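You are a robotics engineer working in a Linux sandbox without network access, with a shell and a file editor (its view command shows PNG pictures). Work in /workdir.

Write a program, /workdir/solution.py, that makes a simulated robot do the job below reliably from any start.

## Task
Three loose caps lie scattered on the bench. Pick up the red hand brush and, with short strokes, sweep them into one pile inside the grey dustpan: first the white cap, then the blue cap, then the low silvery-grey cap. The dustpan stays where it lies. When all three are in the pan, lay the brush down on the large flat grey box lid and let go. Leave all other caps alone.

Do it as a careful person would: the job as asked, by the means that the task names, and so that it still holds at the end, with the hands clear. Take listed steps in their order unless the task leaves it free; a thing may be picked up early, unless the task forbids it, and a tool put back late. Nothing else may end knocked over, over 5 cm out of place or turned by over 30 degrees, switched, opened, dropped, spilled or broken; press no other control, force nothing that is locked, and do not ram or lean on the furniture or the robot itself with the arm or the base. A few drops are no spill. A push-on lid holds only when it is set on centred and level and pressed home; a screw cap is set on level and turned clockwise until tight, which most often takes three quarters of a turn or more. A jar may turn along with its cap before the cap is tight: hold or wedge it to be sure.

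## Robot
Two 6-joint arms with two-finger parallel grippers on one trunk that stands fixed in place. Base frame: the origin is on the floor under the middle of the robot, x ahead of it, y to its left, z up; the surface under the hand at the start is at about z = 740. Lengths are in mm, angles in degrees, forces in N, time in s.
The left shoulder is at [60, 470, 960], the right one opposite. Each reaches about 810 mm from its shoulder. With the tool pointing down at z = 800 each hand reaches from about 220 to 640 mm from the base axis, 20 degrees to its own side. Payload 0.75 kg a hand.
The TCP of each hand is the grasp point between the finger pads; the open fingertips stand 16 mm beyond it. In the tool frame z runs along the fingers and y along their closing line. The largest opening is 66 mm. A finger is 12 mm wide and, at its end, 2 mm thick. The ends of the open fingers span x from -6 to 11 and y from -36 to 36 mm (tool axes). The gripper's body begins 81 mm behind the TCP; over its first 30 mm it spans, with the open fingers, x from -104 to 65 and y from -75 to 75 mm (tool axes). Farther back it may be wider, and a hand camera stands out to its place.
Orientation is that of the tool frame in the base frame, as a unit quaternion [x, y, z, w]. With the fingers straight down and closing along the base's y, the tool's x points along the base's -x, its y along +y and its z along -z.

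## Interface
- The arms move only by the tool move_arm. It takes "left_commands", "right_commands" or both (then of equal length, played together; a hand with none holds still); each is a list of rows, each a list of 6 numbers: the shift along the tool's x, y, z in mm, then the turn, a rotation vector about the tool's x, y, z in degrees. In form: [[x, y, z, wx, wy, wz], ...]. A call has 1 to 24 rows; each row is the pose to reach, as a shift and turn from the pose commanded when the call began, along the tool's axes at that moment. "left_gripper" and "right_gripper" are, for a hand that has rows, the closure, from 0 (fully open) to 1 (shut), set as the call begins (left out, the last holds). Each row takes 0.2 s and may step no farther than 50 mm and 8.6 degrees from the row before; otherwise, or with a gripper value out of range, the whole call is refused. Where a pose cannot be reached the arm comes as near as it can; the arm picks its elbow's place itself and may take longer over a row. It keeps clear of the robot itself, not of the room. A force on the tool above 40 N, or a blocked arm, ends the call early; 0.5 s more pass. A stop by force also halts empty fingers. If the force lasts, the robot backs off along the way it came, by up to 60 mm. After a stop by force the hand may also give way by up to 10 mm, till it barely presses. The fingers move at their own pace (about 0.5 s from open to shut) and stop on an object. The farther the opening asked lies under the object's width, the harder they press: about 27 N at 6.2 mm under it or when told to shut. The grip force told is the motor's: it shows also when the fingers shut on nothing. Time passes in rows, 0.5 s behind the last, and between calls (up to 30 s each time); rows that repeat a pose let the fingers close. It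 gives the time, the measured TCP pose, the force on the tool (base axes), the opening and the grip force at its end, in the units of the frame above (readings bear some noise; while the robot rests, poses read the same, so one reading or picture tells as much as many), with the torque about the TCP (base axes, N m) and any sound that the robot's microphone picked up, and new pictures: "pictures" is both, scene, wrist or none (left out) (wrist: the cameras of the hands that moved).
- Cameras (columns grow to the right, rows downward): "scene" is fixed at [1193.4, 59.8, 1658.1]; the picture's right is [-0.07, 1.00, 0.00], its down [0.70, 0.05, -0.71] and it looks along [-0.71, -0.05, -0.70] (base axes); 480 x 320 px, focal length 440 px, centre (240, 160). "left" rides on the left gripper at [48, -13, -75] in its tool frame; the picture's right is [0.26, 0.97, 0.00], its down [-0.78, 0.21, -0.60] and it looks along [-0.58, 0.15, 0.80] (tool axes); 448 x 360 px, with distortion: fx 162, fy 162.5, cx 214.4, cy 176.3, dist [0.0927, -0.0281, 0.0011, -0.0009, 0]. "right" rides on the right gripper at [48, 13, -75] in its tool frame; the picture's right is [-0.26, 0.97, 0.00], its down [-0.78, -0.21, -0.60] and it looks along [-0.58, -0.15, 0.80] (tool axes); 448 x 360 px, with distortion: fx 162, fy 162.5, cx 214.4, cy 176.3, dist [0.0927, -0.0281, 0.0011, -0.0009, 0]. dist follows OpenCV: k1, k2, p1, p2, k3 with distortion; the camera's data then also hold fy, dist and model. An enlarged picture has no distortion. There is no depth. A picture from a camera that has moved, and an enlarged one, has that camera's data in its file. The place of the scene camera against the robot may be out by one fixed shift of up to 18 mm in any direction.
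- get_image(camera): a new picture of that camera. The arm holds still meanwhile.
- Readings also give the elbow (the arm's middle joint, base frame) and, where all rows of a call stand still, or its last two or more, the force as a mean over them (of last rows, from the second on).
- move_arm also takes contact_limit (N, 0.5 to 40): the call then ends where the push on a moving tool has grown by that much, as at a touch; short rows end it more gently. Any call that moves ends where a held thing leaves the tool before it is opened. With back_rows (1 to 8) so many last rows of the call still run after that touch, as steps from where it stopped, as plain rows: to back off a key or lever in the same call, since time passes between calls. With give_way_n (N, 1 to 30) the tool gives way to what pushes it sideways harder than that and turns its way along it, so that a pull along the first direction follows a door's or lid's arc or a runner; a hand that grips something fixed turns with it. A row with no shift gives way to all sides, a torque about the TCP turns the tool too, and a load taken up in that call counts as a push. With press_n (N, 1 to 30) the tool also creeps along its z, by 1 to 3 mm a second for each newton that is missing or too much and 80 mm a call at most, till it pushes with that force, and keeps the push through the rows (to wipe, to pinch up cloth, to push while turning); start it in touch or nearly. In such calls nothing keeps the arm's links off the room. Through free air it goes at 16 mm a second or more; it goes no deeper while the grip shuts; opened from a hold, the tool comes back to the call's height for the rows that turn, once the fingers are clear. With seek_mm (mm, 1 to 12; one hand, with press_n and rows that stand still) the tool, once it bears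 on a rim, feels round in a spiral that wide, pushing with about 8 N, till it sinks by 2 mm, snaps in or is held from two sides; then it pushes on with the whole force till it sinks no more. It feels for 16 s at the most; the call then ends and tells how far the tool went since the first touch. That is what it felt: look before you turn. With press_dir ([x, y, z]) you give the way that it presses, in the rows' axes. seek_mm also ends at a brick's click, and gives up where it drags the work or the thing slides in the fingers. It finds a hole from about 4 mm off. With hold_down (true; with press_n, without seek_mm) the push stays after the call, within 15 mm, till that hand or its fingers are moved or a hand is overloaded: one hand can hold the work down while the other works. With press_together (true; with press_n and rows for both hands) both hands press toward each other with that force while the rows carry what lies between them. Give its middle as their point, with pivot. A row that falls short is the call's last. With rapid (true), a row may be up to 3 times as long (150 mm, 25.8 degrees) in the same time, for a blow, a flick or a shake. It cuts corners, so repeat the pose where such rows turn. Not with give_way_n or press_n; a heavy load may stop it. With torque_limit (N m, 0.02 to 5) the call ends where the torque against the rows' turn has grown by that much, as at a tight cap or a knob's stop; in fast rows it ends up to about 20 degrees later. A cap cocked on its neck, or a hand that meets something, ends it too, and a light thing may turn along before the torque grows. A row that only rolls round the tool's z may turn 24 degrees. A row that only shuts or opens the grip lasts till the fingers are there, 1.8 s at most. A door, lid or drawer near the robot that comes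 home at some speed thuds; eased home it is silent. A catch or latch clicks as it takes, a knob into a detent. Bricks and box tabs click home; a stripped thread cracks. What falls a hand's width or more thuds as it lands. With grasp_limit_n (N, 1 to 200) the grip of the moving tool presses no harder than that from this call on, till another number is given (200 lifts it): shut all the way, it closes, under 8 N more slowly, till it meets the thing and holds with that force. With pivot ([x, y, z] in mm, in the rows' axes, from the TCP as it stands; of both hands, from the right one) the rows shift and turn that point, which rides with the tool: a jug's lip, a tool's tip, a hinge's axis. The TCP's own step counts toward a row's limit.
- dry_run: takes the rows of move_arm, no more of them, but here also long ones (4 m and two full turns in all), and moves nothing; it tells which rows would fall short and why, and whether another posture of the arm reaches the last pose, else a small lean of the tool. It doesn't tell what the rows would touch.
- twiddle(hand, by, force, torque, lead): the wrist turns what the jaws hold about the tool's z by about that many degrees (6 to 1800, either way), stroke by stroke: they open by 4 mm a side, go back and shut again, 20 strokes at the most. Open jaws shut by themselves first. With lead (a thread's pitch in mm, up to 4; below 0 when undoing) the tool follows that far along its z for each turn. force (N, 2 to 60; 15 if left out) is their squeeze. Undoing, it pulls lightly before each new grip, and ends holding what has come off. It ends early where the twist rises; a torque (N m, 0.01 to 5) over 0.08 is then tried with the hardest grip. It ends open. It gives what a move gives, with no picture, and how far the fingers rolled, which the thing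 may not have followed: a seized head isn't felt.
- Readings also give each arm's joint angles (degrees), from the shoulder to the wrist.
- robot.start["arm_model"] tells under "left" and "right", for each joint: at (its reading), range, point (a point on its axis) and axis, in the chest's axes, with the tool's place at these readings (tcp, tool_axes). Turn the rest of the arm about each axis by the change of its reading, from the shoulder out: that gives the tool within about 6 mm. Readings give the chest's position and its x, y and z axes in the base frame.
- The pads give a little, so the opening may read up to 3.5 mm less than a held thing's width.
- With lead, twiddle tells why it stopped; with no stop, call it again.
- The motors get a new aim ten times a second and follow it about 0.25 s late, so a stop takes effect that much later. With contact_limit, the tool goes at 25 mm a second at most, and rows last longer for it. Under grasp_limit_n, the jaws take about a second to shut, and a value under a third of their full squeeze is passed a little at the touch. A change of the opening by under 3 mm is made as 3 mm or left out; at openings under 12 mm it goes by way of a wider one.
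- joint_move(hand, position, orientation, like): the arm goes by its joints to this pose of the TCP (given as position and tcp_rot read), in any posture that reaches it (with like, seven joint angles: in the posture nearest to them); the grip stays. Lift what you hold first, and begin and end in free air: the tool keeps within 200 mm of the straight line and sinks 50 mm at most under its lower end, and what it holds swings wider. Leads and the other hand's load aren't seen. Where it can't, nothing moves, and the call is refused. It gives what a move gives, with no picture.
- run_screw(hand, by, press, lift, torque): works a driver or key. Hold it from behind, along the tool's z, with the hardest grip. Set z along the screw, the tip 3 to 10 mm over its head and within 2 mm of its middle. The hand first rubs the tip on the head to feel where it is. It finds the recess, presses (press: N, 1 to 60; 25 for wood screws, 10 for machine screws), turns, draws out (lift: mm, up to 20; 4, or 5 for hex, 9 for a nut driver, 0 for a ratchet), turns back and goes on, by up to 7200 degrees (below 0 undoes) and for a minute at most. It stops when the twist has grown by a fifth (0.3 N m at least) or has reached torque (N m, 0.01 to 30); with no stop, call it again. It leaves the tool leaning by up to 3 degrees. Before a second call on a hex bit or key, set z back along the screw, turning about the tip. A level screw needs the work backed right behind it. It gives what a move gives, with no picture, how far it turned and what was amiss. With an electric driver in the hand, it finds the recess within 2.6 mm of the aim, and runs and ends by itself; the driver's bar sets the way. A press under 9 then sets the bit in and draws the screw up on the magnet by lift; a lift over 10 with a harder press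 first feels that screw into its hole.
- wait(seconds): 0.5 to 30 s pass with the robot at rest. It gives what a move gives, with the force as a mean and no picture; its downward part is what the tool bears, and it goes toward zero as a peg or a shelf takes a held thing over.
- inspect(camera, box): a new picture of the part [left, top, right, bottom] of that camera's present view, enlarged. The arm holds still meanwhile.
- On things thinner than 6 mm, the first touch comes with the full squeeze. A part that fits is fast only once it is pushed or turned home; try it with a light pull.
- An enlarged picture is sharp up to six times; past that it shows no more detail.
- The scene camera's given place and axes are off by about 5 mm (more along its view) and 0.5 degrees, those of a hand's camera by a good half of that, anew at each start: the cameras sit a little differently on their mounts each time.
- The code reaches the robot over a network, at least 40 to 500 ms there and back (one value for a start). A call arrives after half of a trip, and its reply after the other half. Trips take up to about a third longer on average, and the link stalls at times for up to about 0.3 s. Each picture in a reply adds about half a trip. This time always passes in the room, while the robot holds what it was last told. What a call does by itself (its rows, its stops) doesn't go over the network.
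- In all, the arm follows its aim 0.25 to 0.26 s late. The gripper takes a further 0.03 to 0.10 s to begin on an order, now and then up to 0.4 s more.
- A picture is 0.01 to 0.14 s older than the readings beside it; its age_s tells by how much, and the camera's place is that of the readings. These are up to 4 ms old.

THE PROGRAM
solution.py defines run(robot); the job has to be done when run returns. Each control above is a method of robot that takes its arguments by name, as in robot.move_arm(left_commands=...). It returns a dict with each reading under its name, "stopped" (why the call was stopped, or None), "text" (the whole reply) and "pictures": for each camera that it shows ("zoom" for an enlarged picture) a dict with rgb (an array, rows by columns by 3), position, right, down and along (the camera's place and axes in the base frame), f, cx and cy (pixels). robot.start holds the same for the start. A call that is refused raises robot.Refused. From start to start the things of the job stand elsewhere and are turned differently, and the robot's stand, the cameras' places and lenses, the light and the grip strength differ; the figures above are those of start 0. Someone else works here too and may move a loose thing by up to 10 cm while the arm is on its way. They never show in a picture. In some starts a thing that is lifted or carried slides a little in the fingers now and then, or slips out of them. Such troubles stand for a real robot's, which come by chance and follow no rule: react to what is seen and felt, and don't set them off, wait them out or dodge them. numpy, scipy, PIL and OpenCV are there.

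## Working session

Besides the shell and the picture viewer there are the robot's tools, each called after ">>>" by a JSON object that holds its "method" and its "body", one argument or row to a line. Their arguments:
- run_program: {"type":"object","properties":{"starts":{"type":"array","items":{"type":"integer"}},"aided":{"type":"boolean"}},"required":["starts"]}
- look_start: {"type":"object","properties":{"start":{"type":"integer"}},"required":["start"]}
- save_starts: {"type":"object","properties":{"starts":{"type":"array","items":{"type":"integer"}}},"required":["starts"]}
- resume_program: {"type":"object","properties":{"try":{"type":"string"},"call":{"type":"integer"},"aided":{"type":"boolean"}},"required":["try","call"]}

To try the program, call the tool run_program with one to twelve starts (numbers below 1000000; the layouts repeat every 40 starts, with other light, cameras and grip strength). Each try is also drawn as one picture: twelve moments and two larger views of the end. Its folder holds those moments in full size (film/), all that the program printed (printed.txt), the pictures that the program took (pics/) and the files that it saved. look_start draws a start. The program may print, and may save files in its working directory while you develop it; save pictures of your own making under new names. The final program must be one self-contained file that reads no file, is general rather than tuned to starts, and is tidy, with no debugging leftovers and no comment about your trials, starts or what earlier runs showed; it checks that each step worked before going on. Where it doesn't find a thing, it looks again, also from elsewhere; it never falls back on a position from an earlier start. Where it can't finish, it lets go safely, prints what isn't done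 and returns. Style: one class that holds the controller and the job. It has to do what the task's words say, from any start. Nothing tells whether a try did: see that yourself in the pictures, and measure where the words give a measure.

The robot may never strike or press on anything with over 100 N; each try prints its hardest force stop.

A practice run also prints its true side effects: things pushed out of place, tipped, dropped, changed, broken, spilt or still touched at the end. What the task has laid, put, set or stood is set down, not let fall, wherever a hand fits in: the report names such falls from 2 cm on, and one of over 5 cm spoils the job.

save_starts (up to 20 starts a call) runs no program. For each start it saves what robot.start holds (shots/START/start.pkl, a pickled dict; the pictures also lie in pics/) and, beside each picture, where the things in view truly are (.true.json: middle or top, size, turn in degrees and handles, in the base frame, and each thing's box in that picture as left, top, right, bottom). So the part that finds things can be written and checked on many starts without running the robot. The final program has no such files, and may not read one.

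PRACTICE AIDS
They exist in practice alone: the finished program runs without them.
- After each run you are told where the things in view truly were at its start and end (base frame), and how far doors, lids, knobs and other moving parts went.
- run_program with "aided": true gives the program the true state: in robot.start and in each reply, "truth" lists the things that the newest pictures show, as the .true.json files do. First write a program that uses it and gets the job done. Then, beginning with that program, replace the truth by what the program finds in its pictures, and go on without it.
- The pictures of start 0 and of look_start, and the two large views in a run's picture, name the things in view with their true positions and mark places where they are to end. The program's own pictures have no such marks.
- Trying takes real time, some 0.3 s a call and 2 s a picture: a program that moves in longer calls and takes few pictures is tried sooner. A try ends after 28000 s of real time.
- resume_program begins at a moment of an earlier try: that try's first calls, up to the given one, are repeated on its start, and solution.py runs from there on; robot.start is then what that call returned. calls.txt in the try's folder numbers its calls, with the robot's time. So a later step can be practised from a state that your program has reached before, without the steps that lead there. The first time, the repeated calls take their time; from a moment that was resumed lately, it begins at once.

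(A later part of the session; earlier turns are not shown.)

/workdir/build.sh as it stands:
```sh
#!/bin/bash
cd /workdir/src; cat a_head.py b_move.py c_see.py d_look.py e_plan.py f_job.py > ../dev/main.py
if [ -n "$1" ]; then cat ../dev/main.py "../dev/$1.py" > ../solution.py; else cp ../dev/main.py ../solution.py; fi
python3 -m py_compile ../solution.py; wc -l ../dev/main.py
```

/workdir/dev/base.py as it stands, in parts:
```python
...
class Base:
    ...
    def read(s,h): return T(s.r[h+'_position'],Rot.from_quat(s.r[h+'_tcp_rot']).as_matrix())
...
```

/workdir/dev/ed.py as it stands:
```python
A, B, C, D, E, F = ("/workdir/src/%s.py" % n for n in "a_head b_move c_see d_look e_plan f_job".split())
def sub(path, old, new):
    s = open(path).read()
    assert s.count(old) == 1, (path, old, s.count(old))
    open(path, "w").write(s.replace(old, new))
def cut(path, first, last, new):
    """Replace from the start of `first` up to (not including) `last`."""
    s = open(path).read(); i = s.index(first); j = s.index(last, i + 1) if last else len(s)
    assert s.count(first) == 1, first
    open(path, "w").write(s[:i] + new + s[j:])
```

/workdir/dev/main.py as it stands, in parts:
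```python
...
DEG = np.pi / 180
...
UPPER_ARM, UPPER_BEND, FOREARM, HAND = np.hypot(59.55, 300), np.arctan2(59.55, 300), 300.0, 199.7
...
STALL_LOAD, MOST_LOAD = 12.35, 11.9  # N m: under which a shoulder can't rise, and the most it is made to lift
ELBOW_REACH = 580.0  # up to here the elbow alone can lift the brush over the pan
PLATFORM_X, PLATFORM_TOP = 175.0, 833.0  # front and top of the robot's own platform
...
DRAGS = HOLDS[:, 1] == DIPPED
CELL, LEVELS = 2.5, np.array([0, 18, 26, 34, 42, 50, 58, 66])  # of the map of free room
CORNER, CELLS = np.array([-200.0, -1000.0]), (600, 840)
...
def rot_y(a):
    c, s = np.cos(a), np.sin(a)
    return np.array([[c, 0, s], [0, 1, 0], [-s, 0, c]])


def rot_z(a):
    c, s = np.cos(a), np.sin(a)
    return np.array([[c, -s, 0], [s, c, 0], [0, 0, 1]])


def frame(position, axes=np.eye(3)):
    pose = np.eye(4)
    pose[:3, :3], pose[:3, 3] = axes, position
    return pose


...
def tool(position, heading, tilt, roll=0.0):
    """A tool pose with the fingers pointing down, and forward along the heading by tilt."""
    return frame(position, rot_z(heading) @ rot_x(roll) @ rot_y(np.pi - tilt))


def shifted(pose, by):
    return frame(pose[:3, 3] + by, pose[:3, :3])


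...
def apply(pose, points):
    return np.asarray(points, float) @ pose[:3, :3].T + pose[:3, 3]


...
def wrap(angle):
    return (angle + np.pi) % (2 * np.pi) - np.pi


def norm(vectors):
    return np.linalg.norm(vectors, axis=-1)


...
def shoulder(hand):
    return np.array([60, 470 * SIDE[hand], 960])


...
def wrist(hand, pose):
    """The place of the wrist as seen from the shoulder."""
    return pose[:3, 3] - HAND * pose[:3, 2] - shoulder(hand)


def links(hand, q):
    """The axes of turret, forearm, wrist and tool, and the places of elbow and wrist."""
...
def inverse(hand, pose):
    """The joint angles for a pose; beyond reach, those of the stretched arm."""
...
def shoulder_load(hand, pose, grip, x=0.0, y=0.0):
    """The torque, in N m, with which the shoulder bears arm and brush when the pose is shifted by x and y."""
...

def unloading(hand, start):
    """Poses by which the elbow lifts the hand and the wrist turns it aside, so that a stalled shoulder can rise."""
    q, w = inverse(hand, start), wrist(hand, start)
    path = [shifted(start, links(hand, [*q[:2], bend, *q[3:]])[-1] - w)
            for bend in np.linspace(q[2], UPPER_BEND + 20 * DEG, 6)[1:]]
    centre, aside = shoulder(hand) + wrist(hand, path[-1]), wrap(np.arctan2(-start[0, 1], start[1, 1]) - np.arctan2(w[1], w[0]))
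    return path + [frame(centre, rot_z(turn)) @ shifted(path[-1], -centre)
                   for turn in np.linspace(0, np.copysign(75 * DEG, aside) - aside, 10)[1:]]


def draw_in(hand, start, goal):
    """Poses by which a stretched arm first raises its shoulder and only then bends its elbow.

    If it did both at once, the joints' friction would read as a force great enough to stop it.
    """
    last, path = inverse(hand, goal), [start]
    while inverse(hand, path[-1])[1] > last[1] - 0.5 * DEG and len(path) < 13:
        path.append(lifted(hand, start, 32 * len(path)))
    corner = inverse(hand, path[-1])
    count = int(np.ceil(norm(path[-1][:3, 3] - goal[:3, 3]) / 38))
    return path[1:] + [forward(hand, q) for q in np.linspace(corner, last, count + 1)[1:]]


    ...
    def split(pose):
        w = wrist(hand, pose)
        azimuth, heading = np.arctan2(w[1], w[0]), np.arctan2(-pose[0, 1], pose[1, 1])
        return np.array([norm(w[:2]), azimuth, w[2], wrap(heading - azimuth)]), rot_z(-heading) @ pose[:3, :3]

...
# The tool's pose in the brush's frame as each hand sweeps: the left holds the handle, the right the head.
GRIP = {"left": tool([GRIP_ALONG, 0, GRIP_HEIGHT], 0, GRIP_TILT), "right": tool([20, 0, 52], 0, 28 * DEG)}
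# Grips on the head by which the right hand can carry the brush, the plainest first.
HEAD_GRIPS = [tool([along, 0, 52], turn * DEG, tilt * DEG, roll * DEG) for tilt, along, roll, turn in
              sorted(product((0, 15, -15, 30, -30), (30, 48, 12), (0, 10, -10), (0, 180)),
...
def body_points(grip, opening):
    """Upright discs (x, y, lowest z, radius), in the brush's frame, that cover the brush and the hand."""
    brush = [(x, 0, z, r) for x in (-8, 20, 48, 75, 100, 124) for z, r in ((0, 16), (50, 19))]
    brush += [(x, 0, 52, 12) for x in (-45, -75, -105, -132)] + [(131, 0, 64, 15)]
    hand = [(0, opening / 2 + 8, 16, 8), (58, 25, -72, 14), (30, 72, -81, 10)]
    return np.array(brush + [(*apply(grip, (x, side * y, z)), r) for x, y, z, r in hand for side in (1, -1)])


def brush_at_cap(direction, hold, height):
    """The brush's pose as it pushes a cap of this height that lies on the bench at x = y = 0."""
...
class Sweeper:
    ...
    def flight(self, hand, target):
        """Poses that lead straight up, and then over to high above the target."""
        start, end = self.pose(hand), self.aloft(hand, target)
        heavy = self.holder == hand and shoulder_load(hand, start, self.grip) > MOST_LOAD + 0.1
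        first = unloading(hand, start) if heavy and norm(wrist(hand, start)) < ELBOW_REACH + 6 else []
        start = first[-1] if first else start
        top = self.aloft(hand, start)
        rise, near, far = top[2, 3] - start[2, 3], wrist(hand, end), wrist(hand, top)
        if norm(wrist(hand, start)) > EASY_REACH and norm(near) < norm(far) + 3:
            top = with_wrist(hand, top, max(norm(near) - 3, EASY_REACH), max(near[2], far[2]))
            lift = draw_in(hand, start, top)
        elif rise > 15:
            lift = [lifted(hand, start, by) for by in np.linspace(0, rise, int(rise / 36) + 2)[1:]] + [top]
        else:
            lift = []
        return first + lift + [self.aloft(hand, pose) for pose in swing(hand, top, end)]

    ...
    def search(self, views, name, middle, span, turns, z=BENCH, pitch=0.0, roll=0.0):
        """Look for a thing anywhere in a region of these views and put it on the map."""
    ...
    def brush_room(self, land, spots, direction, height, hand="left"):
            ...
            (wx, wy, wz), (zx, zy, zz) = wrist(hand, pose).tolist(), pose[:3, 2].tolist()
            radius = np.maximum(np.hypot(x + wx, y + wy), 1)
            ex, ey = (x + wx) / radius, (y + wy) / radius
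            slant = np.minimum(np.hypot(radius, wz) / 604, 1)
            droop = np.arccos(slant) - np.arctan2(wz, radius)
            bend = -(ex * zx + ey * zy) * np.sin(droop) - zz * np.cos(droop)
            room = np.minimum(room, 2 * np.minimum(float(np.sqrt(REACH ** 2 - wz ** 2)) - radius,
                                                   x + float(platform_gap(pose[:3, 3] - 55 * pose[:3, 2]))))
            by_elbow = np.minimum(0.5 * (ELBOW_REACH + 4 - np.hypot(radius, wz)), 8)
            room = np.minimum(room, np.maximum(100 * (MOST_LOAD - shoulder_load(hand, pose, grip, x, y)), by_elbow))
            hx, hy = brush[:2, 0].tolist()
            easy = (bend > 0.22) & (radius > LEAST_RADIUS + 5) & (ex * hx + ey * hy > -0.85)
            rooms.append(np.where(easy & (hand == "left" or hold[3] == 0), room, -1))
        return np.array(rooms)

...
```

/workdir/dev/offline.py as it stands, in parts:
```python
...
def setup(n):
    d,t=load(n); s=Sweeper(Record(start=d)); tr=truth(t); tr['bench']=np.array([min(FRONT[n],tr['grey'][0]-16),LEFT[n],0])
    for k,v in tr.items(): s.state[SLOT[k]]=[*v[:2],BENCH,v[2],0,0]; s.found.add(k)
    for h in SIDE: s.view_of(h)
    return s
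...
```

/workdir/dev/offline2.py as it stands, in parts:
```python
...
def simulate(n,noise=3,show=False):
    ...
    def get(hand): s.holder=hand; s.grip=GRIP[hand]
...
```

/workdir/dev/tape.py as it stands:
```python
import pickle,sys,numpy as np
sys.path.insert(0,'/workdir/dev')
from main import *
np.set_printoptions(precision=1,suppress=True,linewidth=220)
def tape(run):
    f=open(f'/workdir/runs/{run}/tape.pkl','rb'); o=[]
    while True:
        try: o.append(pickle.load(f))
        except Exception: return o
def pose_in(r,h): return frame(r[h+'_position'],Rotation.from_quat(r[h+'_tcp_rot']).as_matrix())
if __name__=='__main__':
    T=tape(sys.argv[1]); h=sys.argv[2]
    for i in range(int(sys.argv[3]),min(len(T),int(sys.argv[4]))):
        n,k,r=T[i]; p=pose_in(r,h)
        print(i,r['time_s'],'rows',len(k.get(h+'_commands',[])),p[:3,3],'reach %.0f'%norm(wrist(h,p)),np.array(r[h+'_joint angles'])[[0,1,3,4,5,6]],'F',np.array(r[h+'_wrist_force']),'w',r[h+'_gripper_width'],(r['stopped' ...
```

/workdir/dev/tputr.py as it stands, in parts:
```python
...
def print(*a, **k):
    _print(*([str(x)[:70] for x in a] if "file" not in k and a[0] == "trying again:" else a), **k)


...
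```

```bash
cd /workdir; cat > /tmp/e.py <<'EOF'
import sys; sys.path.insert(0,'/workdir/dev')
from ed import *
sub(A,'"right": tool([20, 0, 52], 0, 28 * DEG)}','"right": tool([20, 0, 54], 0, 28 * DEG)}')
sub(A,'HEAD_GRIPS = [tool([along, 0, 52],','HEAD_GRIPS = [tool([along, 0, 54],')
EOF
python3 /tmp/e.py; ./build.sh dbg; cd dev; export OMP_NUM_THREADS=1; cat > stops.py <<'EOF'
from tape import *
import re
# the commanded joint path of each stopped call, and the readings after it
for run in sys.argv[1].split(","):
  T=tape(run); h="left"
  for i,(n,k,r) in enumerate(T):
    if r.get("stopped") and "force" in r["stopped"] and (len(sys.argv)<3 or str(i) in sys.argv[2:]):
        row=int(re.search(r"row (\d+)",r["stopped"])[1]); p0=pose_in(T[i-1][2],h); p=pose_in(r,h)
        rows=np.array(k[h+"_commands"]); P=[p0@frame(x[:3],Rotation.from_rotvec(x[3:]*DEG).as_matrix()) for x in rows]
        Q=np.array([inverse(h,x) for x in P])/DEG
        print(run[4:],i,"row",row,"of",len(rows),"from",inverse(h,p0)/DEG,"load %.2f"%shoulder_load(h,p0,GRIP[h]),"to",inverse(h,p)/DEG,"load %.2f reach %.0f z %.0f"%(shoulder_load(h,p,GRIP[h]),norm(wrist(h,p)),p[2,3]),"F",np.array(r[h+"_wrist_force"]))
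        print("      q1",Q[max(0,row-6):row+1,1],"q2",Q[max(0,row-6):row+1,2])
EOF
python3 stops.py 057_start44,057_start117; python3 stops.py 057_start84 | head -12
```

```text
1695 ../dev/main.py
start44 69 row 14 of 24 from [15.8 53.  58.8 -0.3 35.5  5.8] load 12.00 to [ 15.9  53.4  31.3 -19.9  70.8  44.9] load 12.09 reach 597 z 949 F [-2.4  1.   0.6]
      q1 [53.5 53.5 53.5 53.5 53.5 53.5 53.5] q2 [31.6 31.6 31.6 31.6 31.6 31.7 31.7]
start44 91 row 13 of 19 from [14.3 55.6 35.8 11.  55.4 10.8] load 12.48 to [12.1 63.5 41.9 15.5 41.7  4.1] load 12.66 reach 584 z 798 F [-26.6   5.3   0.1]
      q1 [64.4 64.4 62.4 60.6 59.9 59.5 59.2] q2 [41.3 41.3 42.3 42.9 44.2 45.1 45.6]
start44 98 row 12 of 17 from [11.9 52.  49.8 22.3 34.5 13.5] load 12.37 to [ 9.1 59.1 54.9 35.4 25.1 -1.4] load 12.41 reach 562 z 804 F [-17.9   3.1   2.3]
      q1 [59.3 57.3 55.5 55.  54.5 53.7 53.1] q2 [53.3 54.6 55.6 56.6 57.5 59.1 60.3]
start44 99 row 10 of 24 from [ 9.1 59.1 54.9 35.4 25.1 -1.4] load 12.41 to [11.8 60.5 32.5  9.9 45.3 31.7] load 12.82 reach 595 z 894 F [-27.4   4.8  -3. ]
      q1 [59.3 59.4 59.4 59.4 59.4 59.4 59.4] q2 [35.3 30.5 30.5 30.5 30.5 30.5 30.5]
start44 100 row 5 of 24 from [11.8 60.5 32.5  9.9 45.3 31.7] load 12.82 to [11.9 60.7 31.1  9.5 47.8 32.4] load 12.81 reach 597 z 895 F [-4.3  1.1 -0.6]
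      q1 [58.8 58.1 57.4 56.8 56.3 55.6] q2 [31.8 31.7 31.4 31.  30.4 30.3]
start44 101 row 4 of 24 from [11.9 60.7 31.1  9.5 47.8 32.4] load 12.81 to [11.8 60.6 31.6  9.9 48.4 32.2] load 12.79 reach 596 z 892 F [-4.2  0.2 -1.5]
      q1 [59.1 58.4 57.7 57.1 56.6] q2 [30.4 30.2 29.9 29.5 28.9]
start44 102 row 8 of 24 from [11.8 60.6 31.6  9.9 48.4 32.2] load 12.79 to [11.9 60.6 30.9  9.  52.5 33.3] load 12.73 reach 597 z 888 F [13.  -2.4  2.8]
      q1 [57.5 56.9 56.4 55.7 55.1 54.6 54.1] q2 [30.5 30.1 29.5 29.3 29.  28.6 28. ]
start44 103 row 9 of 24 from [11.9 60.6 30.9  9.  52.5 33.3] load 12.73 to [11.8 61.  28.9  8.7 58.6 34.2] load 12.66 reach 599 z 886 F [ 2.3 -0.3  0.9]
      q1 [56.9 56.4 55.7 55.1 54.6 54.1 53.4] q2 [29.4 28.8 28.6 28.3 27.8 27.2 27. ]
start44 104 row 8 of 24 from [11.8 61.  28.9  8.7 58.6 34.2] load 12.66 to [11.8 60.4 28.7  8.  63.  35.1] load 12.56 reach 599 z 886 F [15.2 -3.3  1.5]
      q1 [58.  57.4 57.  56.1 55.3 54.7 53.9] q2 [27.7 27.3 26.6 26.3 25.7 24.8 25. ]
start44 105 row 7 of 24 from [11.8 60.4 28.7  8.  63.  35.1] load 12.56 to [11.8 60.8 27.   7.9 67.4 35.8] load 12.51 reach 600 z 886 F [-12.1   2.   -0.9]
      q1 [58.1 57.4 56.9 56.4 55.7 55.1 54.6] q2 [27.9 27.6 27.1 26.4 26.2 25.9 25.4]
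start117 67 row 20 of 24 from [29.9 54.7 55.2  2.9 34.5 -0.4] load 12.20 to [ 30.   51.8  28.9  34.5  88.1 -71.7] load 11.50 reach 599 z 986 F [-20.7  11.2  -6.5]
      q1 [54.8 54.8 53.4 52.3 49.9 47.5 45. ] q2 [31.7 31.7 31.2 30.2 28.7 27.2 25.4]
start117 81 row 20 of 24 from [19.5 56.6 57.5 26.3 17.6 11. ] load 12.37 to [ 19.6  54.9  29.5 -34.9  62.2  95.7] load 12.15 reach 598 z 978 F [ 7.8 -3.6  3.8]
      q1 [55.9 54.5 53.2 52.1 51.2 50.1 49.2] q2 [30.8 31.2 31.2 30.9 30.3 30.3 30.1]
start117 103 row 21 of 24 from [ 26.6  55.3  60.8 -19.5  18.4  69.8] load 12.13 to [ 26.7  55.2  29.3 -29.2  65.6  89.4] load 12.13 reach 598 z 960 F [-16.1   9.   -4.2]
      q1 [52.5 50.8 49.5 48.1 47.  45.6 44.5] q2 [33.1 32.6 31.4 31.  30.1 29.7 28.7]
start117 351 row 19 of 24 from [ 27.7  53.   58.9  24.2  31.3 -32.5] load 12.08 to [ 27.7  50.3  30.8  39.4  85.7 -73.5] load 11.44 reach 597 z 1003 F [ 5.3 -2.1  4.5]
      q1 [53.8 53.8 52.3 51.2 48.6 46.  43.3] q2 [30.1 30.1 29.8 28.8 27.7 26.4 25.1]
start117 393 row 22 of 24 from [ 27.2  59.2  53.  -28.9  23.9   2.1] load 12.51 to [ 27.2  55.9  31.   37.7  60.4 -92.9] load 12.23 reach 597 z 963 F [-22.5  11.5  -2.3]
      q1 [59.1 58.6 58.1 57.4 56.7 56.2 55.7] q2 [29.  28.6 28.  27.9 27.6 27.1 26.5]
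start117 398 row 19 of 24 from [22.6 54.7 61.8 -0.2 13.8 42.7] load 12.16 to [ 22.4  54.6  31.2 -34.7  62.2  94.7] load 12.12 reach 597 z 969 F [-10.3   4.2   0.3]
      q1 [54.4 54.4 52.5 51.  49.7 48.3 47.1] q2 [32.2 32.2 32.4 32.  30.9 30.6 29.7]
start84 69 row 11 of 24 from [  9.   55.9  53.   22.1  38.  -29.4] load 12.25 to [  9.4  55.6  31.9  28.2  65.7 -43.7] load 12.28 reach 596 z 936 F [-21.7   3.6  -3.3]
      q1 [57.  57.  57.  57.  56.9 56.9 56.9] q2 [28.6 28.6 28.6 28.6 28.6 28.6 28.7]
start84 70 row 4 of 22 from [  9.4  55.6  31.9  28.2  65.7 -43.7] load 12.28 to [  9.4  55.2  33.2  27.5  64.8 -43.5] load 12.26 reach 595 z 933 F [2.7 0.2 1. ]
      q1 [54.  53.3 52.6 52.  51.4] q2 [31.3 31.2 30.9 30.5 29.9]
start84 94 row 18 of 24 from [ 7.1 54.1 63.3 17.2 19.7 24.5] load 12.02 to [  7.1  54.6  31.8 -29.7  65.3  93. ] load 12.06 reach 596 z 952 F [-8.5  0.6  1.3]
      q1 [54.7 54.7 54.6 52.7 51.1 50.  48.7] q2 [30.4 30.4 30.4 30.5 29.9 28.4 27.8]
start84 197 row 13 of 24 from [ 17.2  55.3  54.7  15.1  33.6 -17.8] load 12.25 to [ 17.3  54.1  33.7  32.2  67.8 -51.6] load 12.12 reach 594 z 946 F [ 9.9 -3.1  2. ]
      q1 [56.7 56.7 56.7 56.7 56.7 56.7 56.7] q2 [28.2 28.2 28.3 28.3 28.3 28.3 28.4]
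start84 222 row 11 of 24 from [ 12.   53.7  64.8 -32.3  15.8   4.9] load 12.04 to [ 12.1  53.6  32.2  14.3  46.6 -52.3] load 12.53 reach 596 z 983 F [14.2 -2.5  2.8]
      q1 [54.1 54.1 54.1 54.1 54.1 54.1 54.1] q2 [30.6 30.6 30.6 30.6 30.6 30.6 30.6]
start84 223 row 4 of 24 from [ 12.1  53.6  32.2  14.3  46.6 -52.3] load 12.53 to [ 12.1  53.3  32.6  13.6  47.1 -51.7] load 12.50 reach 595 z 981 F [ 5.8 -0.4  0.5]
      q1 [52.  51.2 50.5 49.9 49.4] q2 [31.5 31.4 31.1 30.7 30.1]
```

```bash
cd /workdir; export OMP_NUM_THREADS=1; cat > /tmp/e.py <<'EOF'
import sys; sys.path.insert(0,'/workdir/dev')
from ed import *
sub(A,"ELBOW_REACH = 580.0","ELBOW_REACH = 566.0")
sub(A,"UPPER_BEND + 20 * DEG, 6)","UPPER_BEND + 28 * DEG, 6)")
sub(B,"ELBOW_REACH + 6","ELBOW_REACH + 10")
sub(E,"            by_elbow = np.minimum(0.5 * (ELBOW_REACH + 4 - np.hypot(radius, wz)), 8)\n",
"""            outward = ex * float(np.cos(direction)) + ey * float(np.sin(direction)) > -0.03
            by_elbow = outward * np.minimum(0.5 * (ELBOW_REACH + 4 - np.hypot(radius, wz)), 8)
""")
EOF
python3 /tmp/e.py; ./build.sh dbg; cd dev; (python3 offline2.py 4v > /tmp/o4.txt &) ; python3 offline2.py 37v > /tmp/o37.txt; sleep 10; head -18 /tmp/o4.txt; tail -1 /tmp/o4.txt;  head -30 /tmp/o37.txt; tail -1 /tmp/o37.txt
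```

```text
1696 ../dev/main.py
left white [526. -41.] [488.  116.2] dir 32 turn 150 L 120 [  1. 120.  25.   0.] False 57.6
left white [625.8  22.1] [385.5 174.7] dir 32 turn 150 L 110 [  1. 116.  14.   0.] False 54.9
left white [724.1  82.3] [286.1 233.2] dir 69 turn -172 L 85 [  1. 116.  14. -14.] False 53.2
left white [748.9 161.9] [204.2 217.8] dir 84 turn -157 L 20 [  1. 116.  14. -14.] False 51.1
left white [749.  182.3] [186.2 208.2] dir 69 turn -172 L 15 [ 1.  60.   5.5  0. ] False 60.6
left white [749.4 197.1] [172.9 201.7] dir 91 turn -150 L 20 [  1. 116.  14. -14.] False 82.5
 4 | white FAIL after {'left': 6, 'right': 0} 11s
 4 | white FAIL after {'left': 6, 'right': 0} 11s
right white [ 619. -124.] [317.2 284.7] dir 119 turn -105 L 120 [ 1. 60.  3.  0.] False 202.0
37 | white FAIL after {'left': 0, 'right': 1} 5s
37 | white FAIL after {'left': 0, 'right': 1} 5s
```

```bash
cd /workdir/dev; export OMP_NUM_THREADS=1; python3 - <<'EOF'
from tape import *
seen={}
for run in ("057_start44","057_start117"):
    T=tape(run); seen={}
    for n,k,r in T:
        for t in r.get("truth",[]):
            c=t.get("centre",t.get("top"))
            if c[0]>760 and "cap" not in t["name"] and "brush" not in t["name"]: seen[t["name"]]=(c,t.get("size"))
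    print(run,seen)
EOF
cat > /tmp/par.py <<'EOF'
import sys,re; sys.path.insert(0,'/workdir/dev')
src=open('/workdir/dev/main.py').read()
reach,inward,fine=sys.argv[1:4]
src=src.replace("ELBOW_REACH = 566.0","ELBOW_REACH = "+reach).replace("> -0.03","> "+inward)
if fine=="1": src=src.replace("np.array([0, 18, 26, 34, 42, 50, 58, 66])","np.array([0, 12, 18, 22, 26, 30, 34, 38, 42, 46, 51, 58, 66])")
import types; m=types.ModuleType("main"); exec(src,m.__dict__); sys.modules["main"]=m
from offline2 import *
print(sys.argv[1:4])
for n in (4,37): simulate(n)
EOF
(python3 /tmp/par.py 576 -0.03 0; python3 /tmp/par.py 576 -0.03 1;  python3 /tmp/par.py 570 -0.15 1) > /tmp/p1.txt & (python3 /tmp/par.py 576 -0.15 0; python3 /tmp/par.py 576 -0.15 1;  python3 /tmp/par.py 576 -0.3 0) > /tmp/p2.txt; wait; cat /tmp/p1.txt /tmp/p2.txt
```

```text
057_start44 {'spare wear plate': ([780.0, -320.0, 751.0], [120.0, 90.0, 22.0]), 'mould cleaner spray button': ([850.0, -195.0, 929.0], None), 'mould cleaner spray can': ([850.0, -195.0, 829.0], [66.0, 66.0, 178.0])}
057_start117 {'mould cleaner spray button': ([850.0, -295.0, 929.0], None), 'mould cleaner spray can': ([850.0, -295.0, 829.0], [66.0, 66.0, 178.0]), 'spare wear plate': ([780.0, -420.0, 751.0], [120.0, 90.0, 22.0]), 'ink pad': ([795.0, -555.0, 748.0], [110.0, 144.0, 16.0]), 'mould release spray can': ([835.0, -665.0, 829.0], [66.0, 66.0, 178.0]), 'rust guard spray button': ([830.0, -765.0, 929.0], None)}
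['576', '-0.03', '0']
 4 |   12 [144.  -7.] |   12 [106.  42.] |   15 [86. -3.] 68s
37 | white FAIL after {'left': 0, 'right': 1} 6s
['576', '-0.03', '1']
 4 |   13 [143.  17.] |   11 [110.  62.] |   16 [90. 23.] 71s
37 | white FAIL after {'left': 0, 'right': 1} 6s
['570', '-0.15', '1']
 4 |   10 [147.  11.] |   13 [111.  44.] |   14 [81.  4.] 65s
37 | 1 11 [143.  -1.] |   11 [101.  29.] | grey FAIL after {'left': 0, 'right': 0} 47s
['576', '-0.15', '0']
 4 |   11 [145. -10.] |   10 [101.  30.] |   13 [ 80. -30.] 60s
37 | 1 13 [148.  -3.] |   12 [106.  45.] | grey FAIL after {'left': 0, 'right': 0} 49s
['576', '-0.15', '1']
 4 |   12 [140.   1.] |   10 [102.  43.] |   13 [85. -1.] 65s
37 | 1 12 [142.  -0.] |   11 [104.  29.] |   18 [ 92. -23.] 70s
['576', '-0.3', '0']
 4 |   11 [148.   3.] |   11 [105.  33.] |   12 [ 80. -24.] 61s
37 | 1 11 [141.   1.] |   13 [104.  38.] |   17 [ 90. -23.] 67s
```

```bash
cd /workdir; export OMP_NUM_THREADS=1; cat > /tmp/e.py <<'EOF'
import sys; sys.path.insert(0,'/workdir/dev')
from ed import *
sub(A,"ELBOW_REACH = 566.0  # up to here the elbow alone can lift the brush over the pan","ELBOW_REACH = 576.0  # up to here elbow and wrist can lift the brush without the shoulder")
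sub(E,"> -0.03","> -0.3")
sub(B,"ELBOW_REACH + 10","ELBOW_REACH + 14")
cut(A,"def unloading(hand, start):","def draw_in(",'''def unloading(hand, start):
    """Poses by which elbow and wrist lift the brush and turn it aside, so that a stalled shoulder can rise."""
    q, w = inverse(hand, start), wrist(hand, start)
    path = [shifted(start, links(hand, [*q[:2], bend, *q[3:]])[-1] - w)
            for bend in np.linspace(q[2], min(q[2], UPPER_BEND + 32 * DEG), 5)[1:]]
    centre, axes = shoulder(hand) + wrist(hand, path[-1]), start[:3, :3]
    pitch = max(0, 75 - path[-1][2, 3] + start[2, 3]) / 2.5 * DEG
    aside = wrap(np.arctan2(-axes[0, 1], axes[1, 1]) - np.arctan2(w[1], w[0]))
    turns = [axes @ rot_y(-part) for part in np.linspace(0, pitch, 5)[1:]]
    turns += [rot_z(part) @ turns[-1] for part in np.linspace(0, np.copysign(80 * DEG, aside) - aside, 11)[1:]]
    return path + [frame(centre + HAND * turn[:, 2], turn) for turn in turns]


''')
EOF
python3 /tmp/e.py; ./build.sh dbg; cd dev; python3 - <<'EOF'
from offline import *
s=setup(4); g=GRIP["left"]
for r in (790,810,820):
    b=shifted(brush_at_cap(np.pi/2,(1,92,5.5*DEG,0),26),[r+60,470,0]); p=b@g
    print("reach",norm(wrist("left",p)),shoulder_load("left",p,g))
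    for x in unloading("left",p)[1::2]:
        pts=apply(x@np.linalg.inv(g),body_points(g,21)[:,:3]); print(inverse("left",x)/DEG,"low %.0f load %.2f reach %.0f"%(pts[:,2].min()-740,shoulder_load("left",x,g),norm(wrist("left",x))))
EOF
```

```text
1699 ../dev/main.py
reach 551.5353858324102 11.971963387110522
[ 4.3 52.3 51.7 -3.6 41.7  6.2] low 43 load 12.19 reach 569
[ 4.3 52.3 43.2 -3.1 50.1  5.5] low 87 load 12.30 reach 582
[ 4.3 52.3 43.2 -3.1 50.1  5.5] low 87 load 12.30 reach 582
[ 4.3 52.3 43.2 -3.1 50.1  5.5] low 87 load 12.30 reach 582
[  4.3  52.3  43.2 -13.8  52.4  24.7] low 87 load 12.25 reach 582
[  4.3  52.3  43.2 -22.5  57.1  42.3] low 87 load 12.12 reach 582
[  4.3  52.3  43.2 -28.8  63.7  57.9] low 87 load 11.94 reach 582
[  4.3  52.3  43.2 -32.7  71.4  71.9] low 87 load 11.70 reach 582
[  4.3  52.3  43.2 -34.5  79.8  84.8] low 87 load 11.44 reach 582
reach 571.4660720537353 12.379230988399994
[ 4.1 57.3 46.6 -3.5 41.7  6. ] low 18 load 12.45 reach 577
[ 4.1 57.3 43.2 -3.3 45.1  5.7] low 36 load 12.51 reach 582
[ 4.1 57.3 43.2 -4.6 37.   6.7] low 70 load 12.65 reach 582
[ 4.1 57.3 43.2 -6.6 29.   8.4] low 97 load 12.77 reach 582
[  4.1  57.3  43.2 -27.6  33.5  36.1] low 97 load 12.70 reach 582
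[  4.1  57.3  43.2 -40.9  42.   56.3] low 97 load 12.54 reach 582
[  4.1  57.3  43.2 -48.   52.5  70.8] low 97 load 12.31 reach 582
[  4.1  57.3  43.2 -51.2  63.9  82.1] low 97 load 12.02 reach 582
[  4.1  57.3  43.2 -51.9  75.6  92. ] low 97 load 11.69 reach 582
reach 581.4332002475733 12.58366392393587
[ 4.  60.4 43.6 -3.4 41.7  5.9] low 3 load 12.59 reach 582
[ 4.  60.4 43.2 -3.4 42.   5.9] low 4 load 12.60 reach 582
[ 4.  60.4 43.2 -6.6 27.7  8.5] low 59 load 12.82 reach 582
[  4.   60.4  43.2 -15.4  13.7  16.8] low 112 load 12.97 reach 582
[  4.   60.4  43.2 -50.8  22.3  57.6] low 112 load 12.90 reach 582
[  4.   60.4  43.2 -62.3  34.7  74.6] low 112 load 12.73 reach 582
[  4.   60.4  43.2 -66.   48.1  84.3] low 112 load 12.47 reach 582
[  4.   60.4  43.2 -66.6  61.6  91.5] low 112 load 12.16 reach 582
[  4.   60.4  43.2 -65.4  75.1  98. ] low 112 load 11.80 reach 582
```

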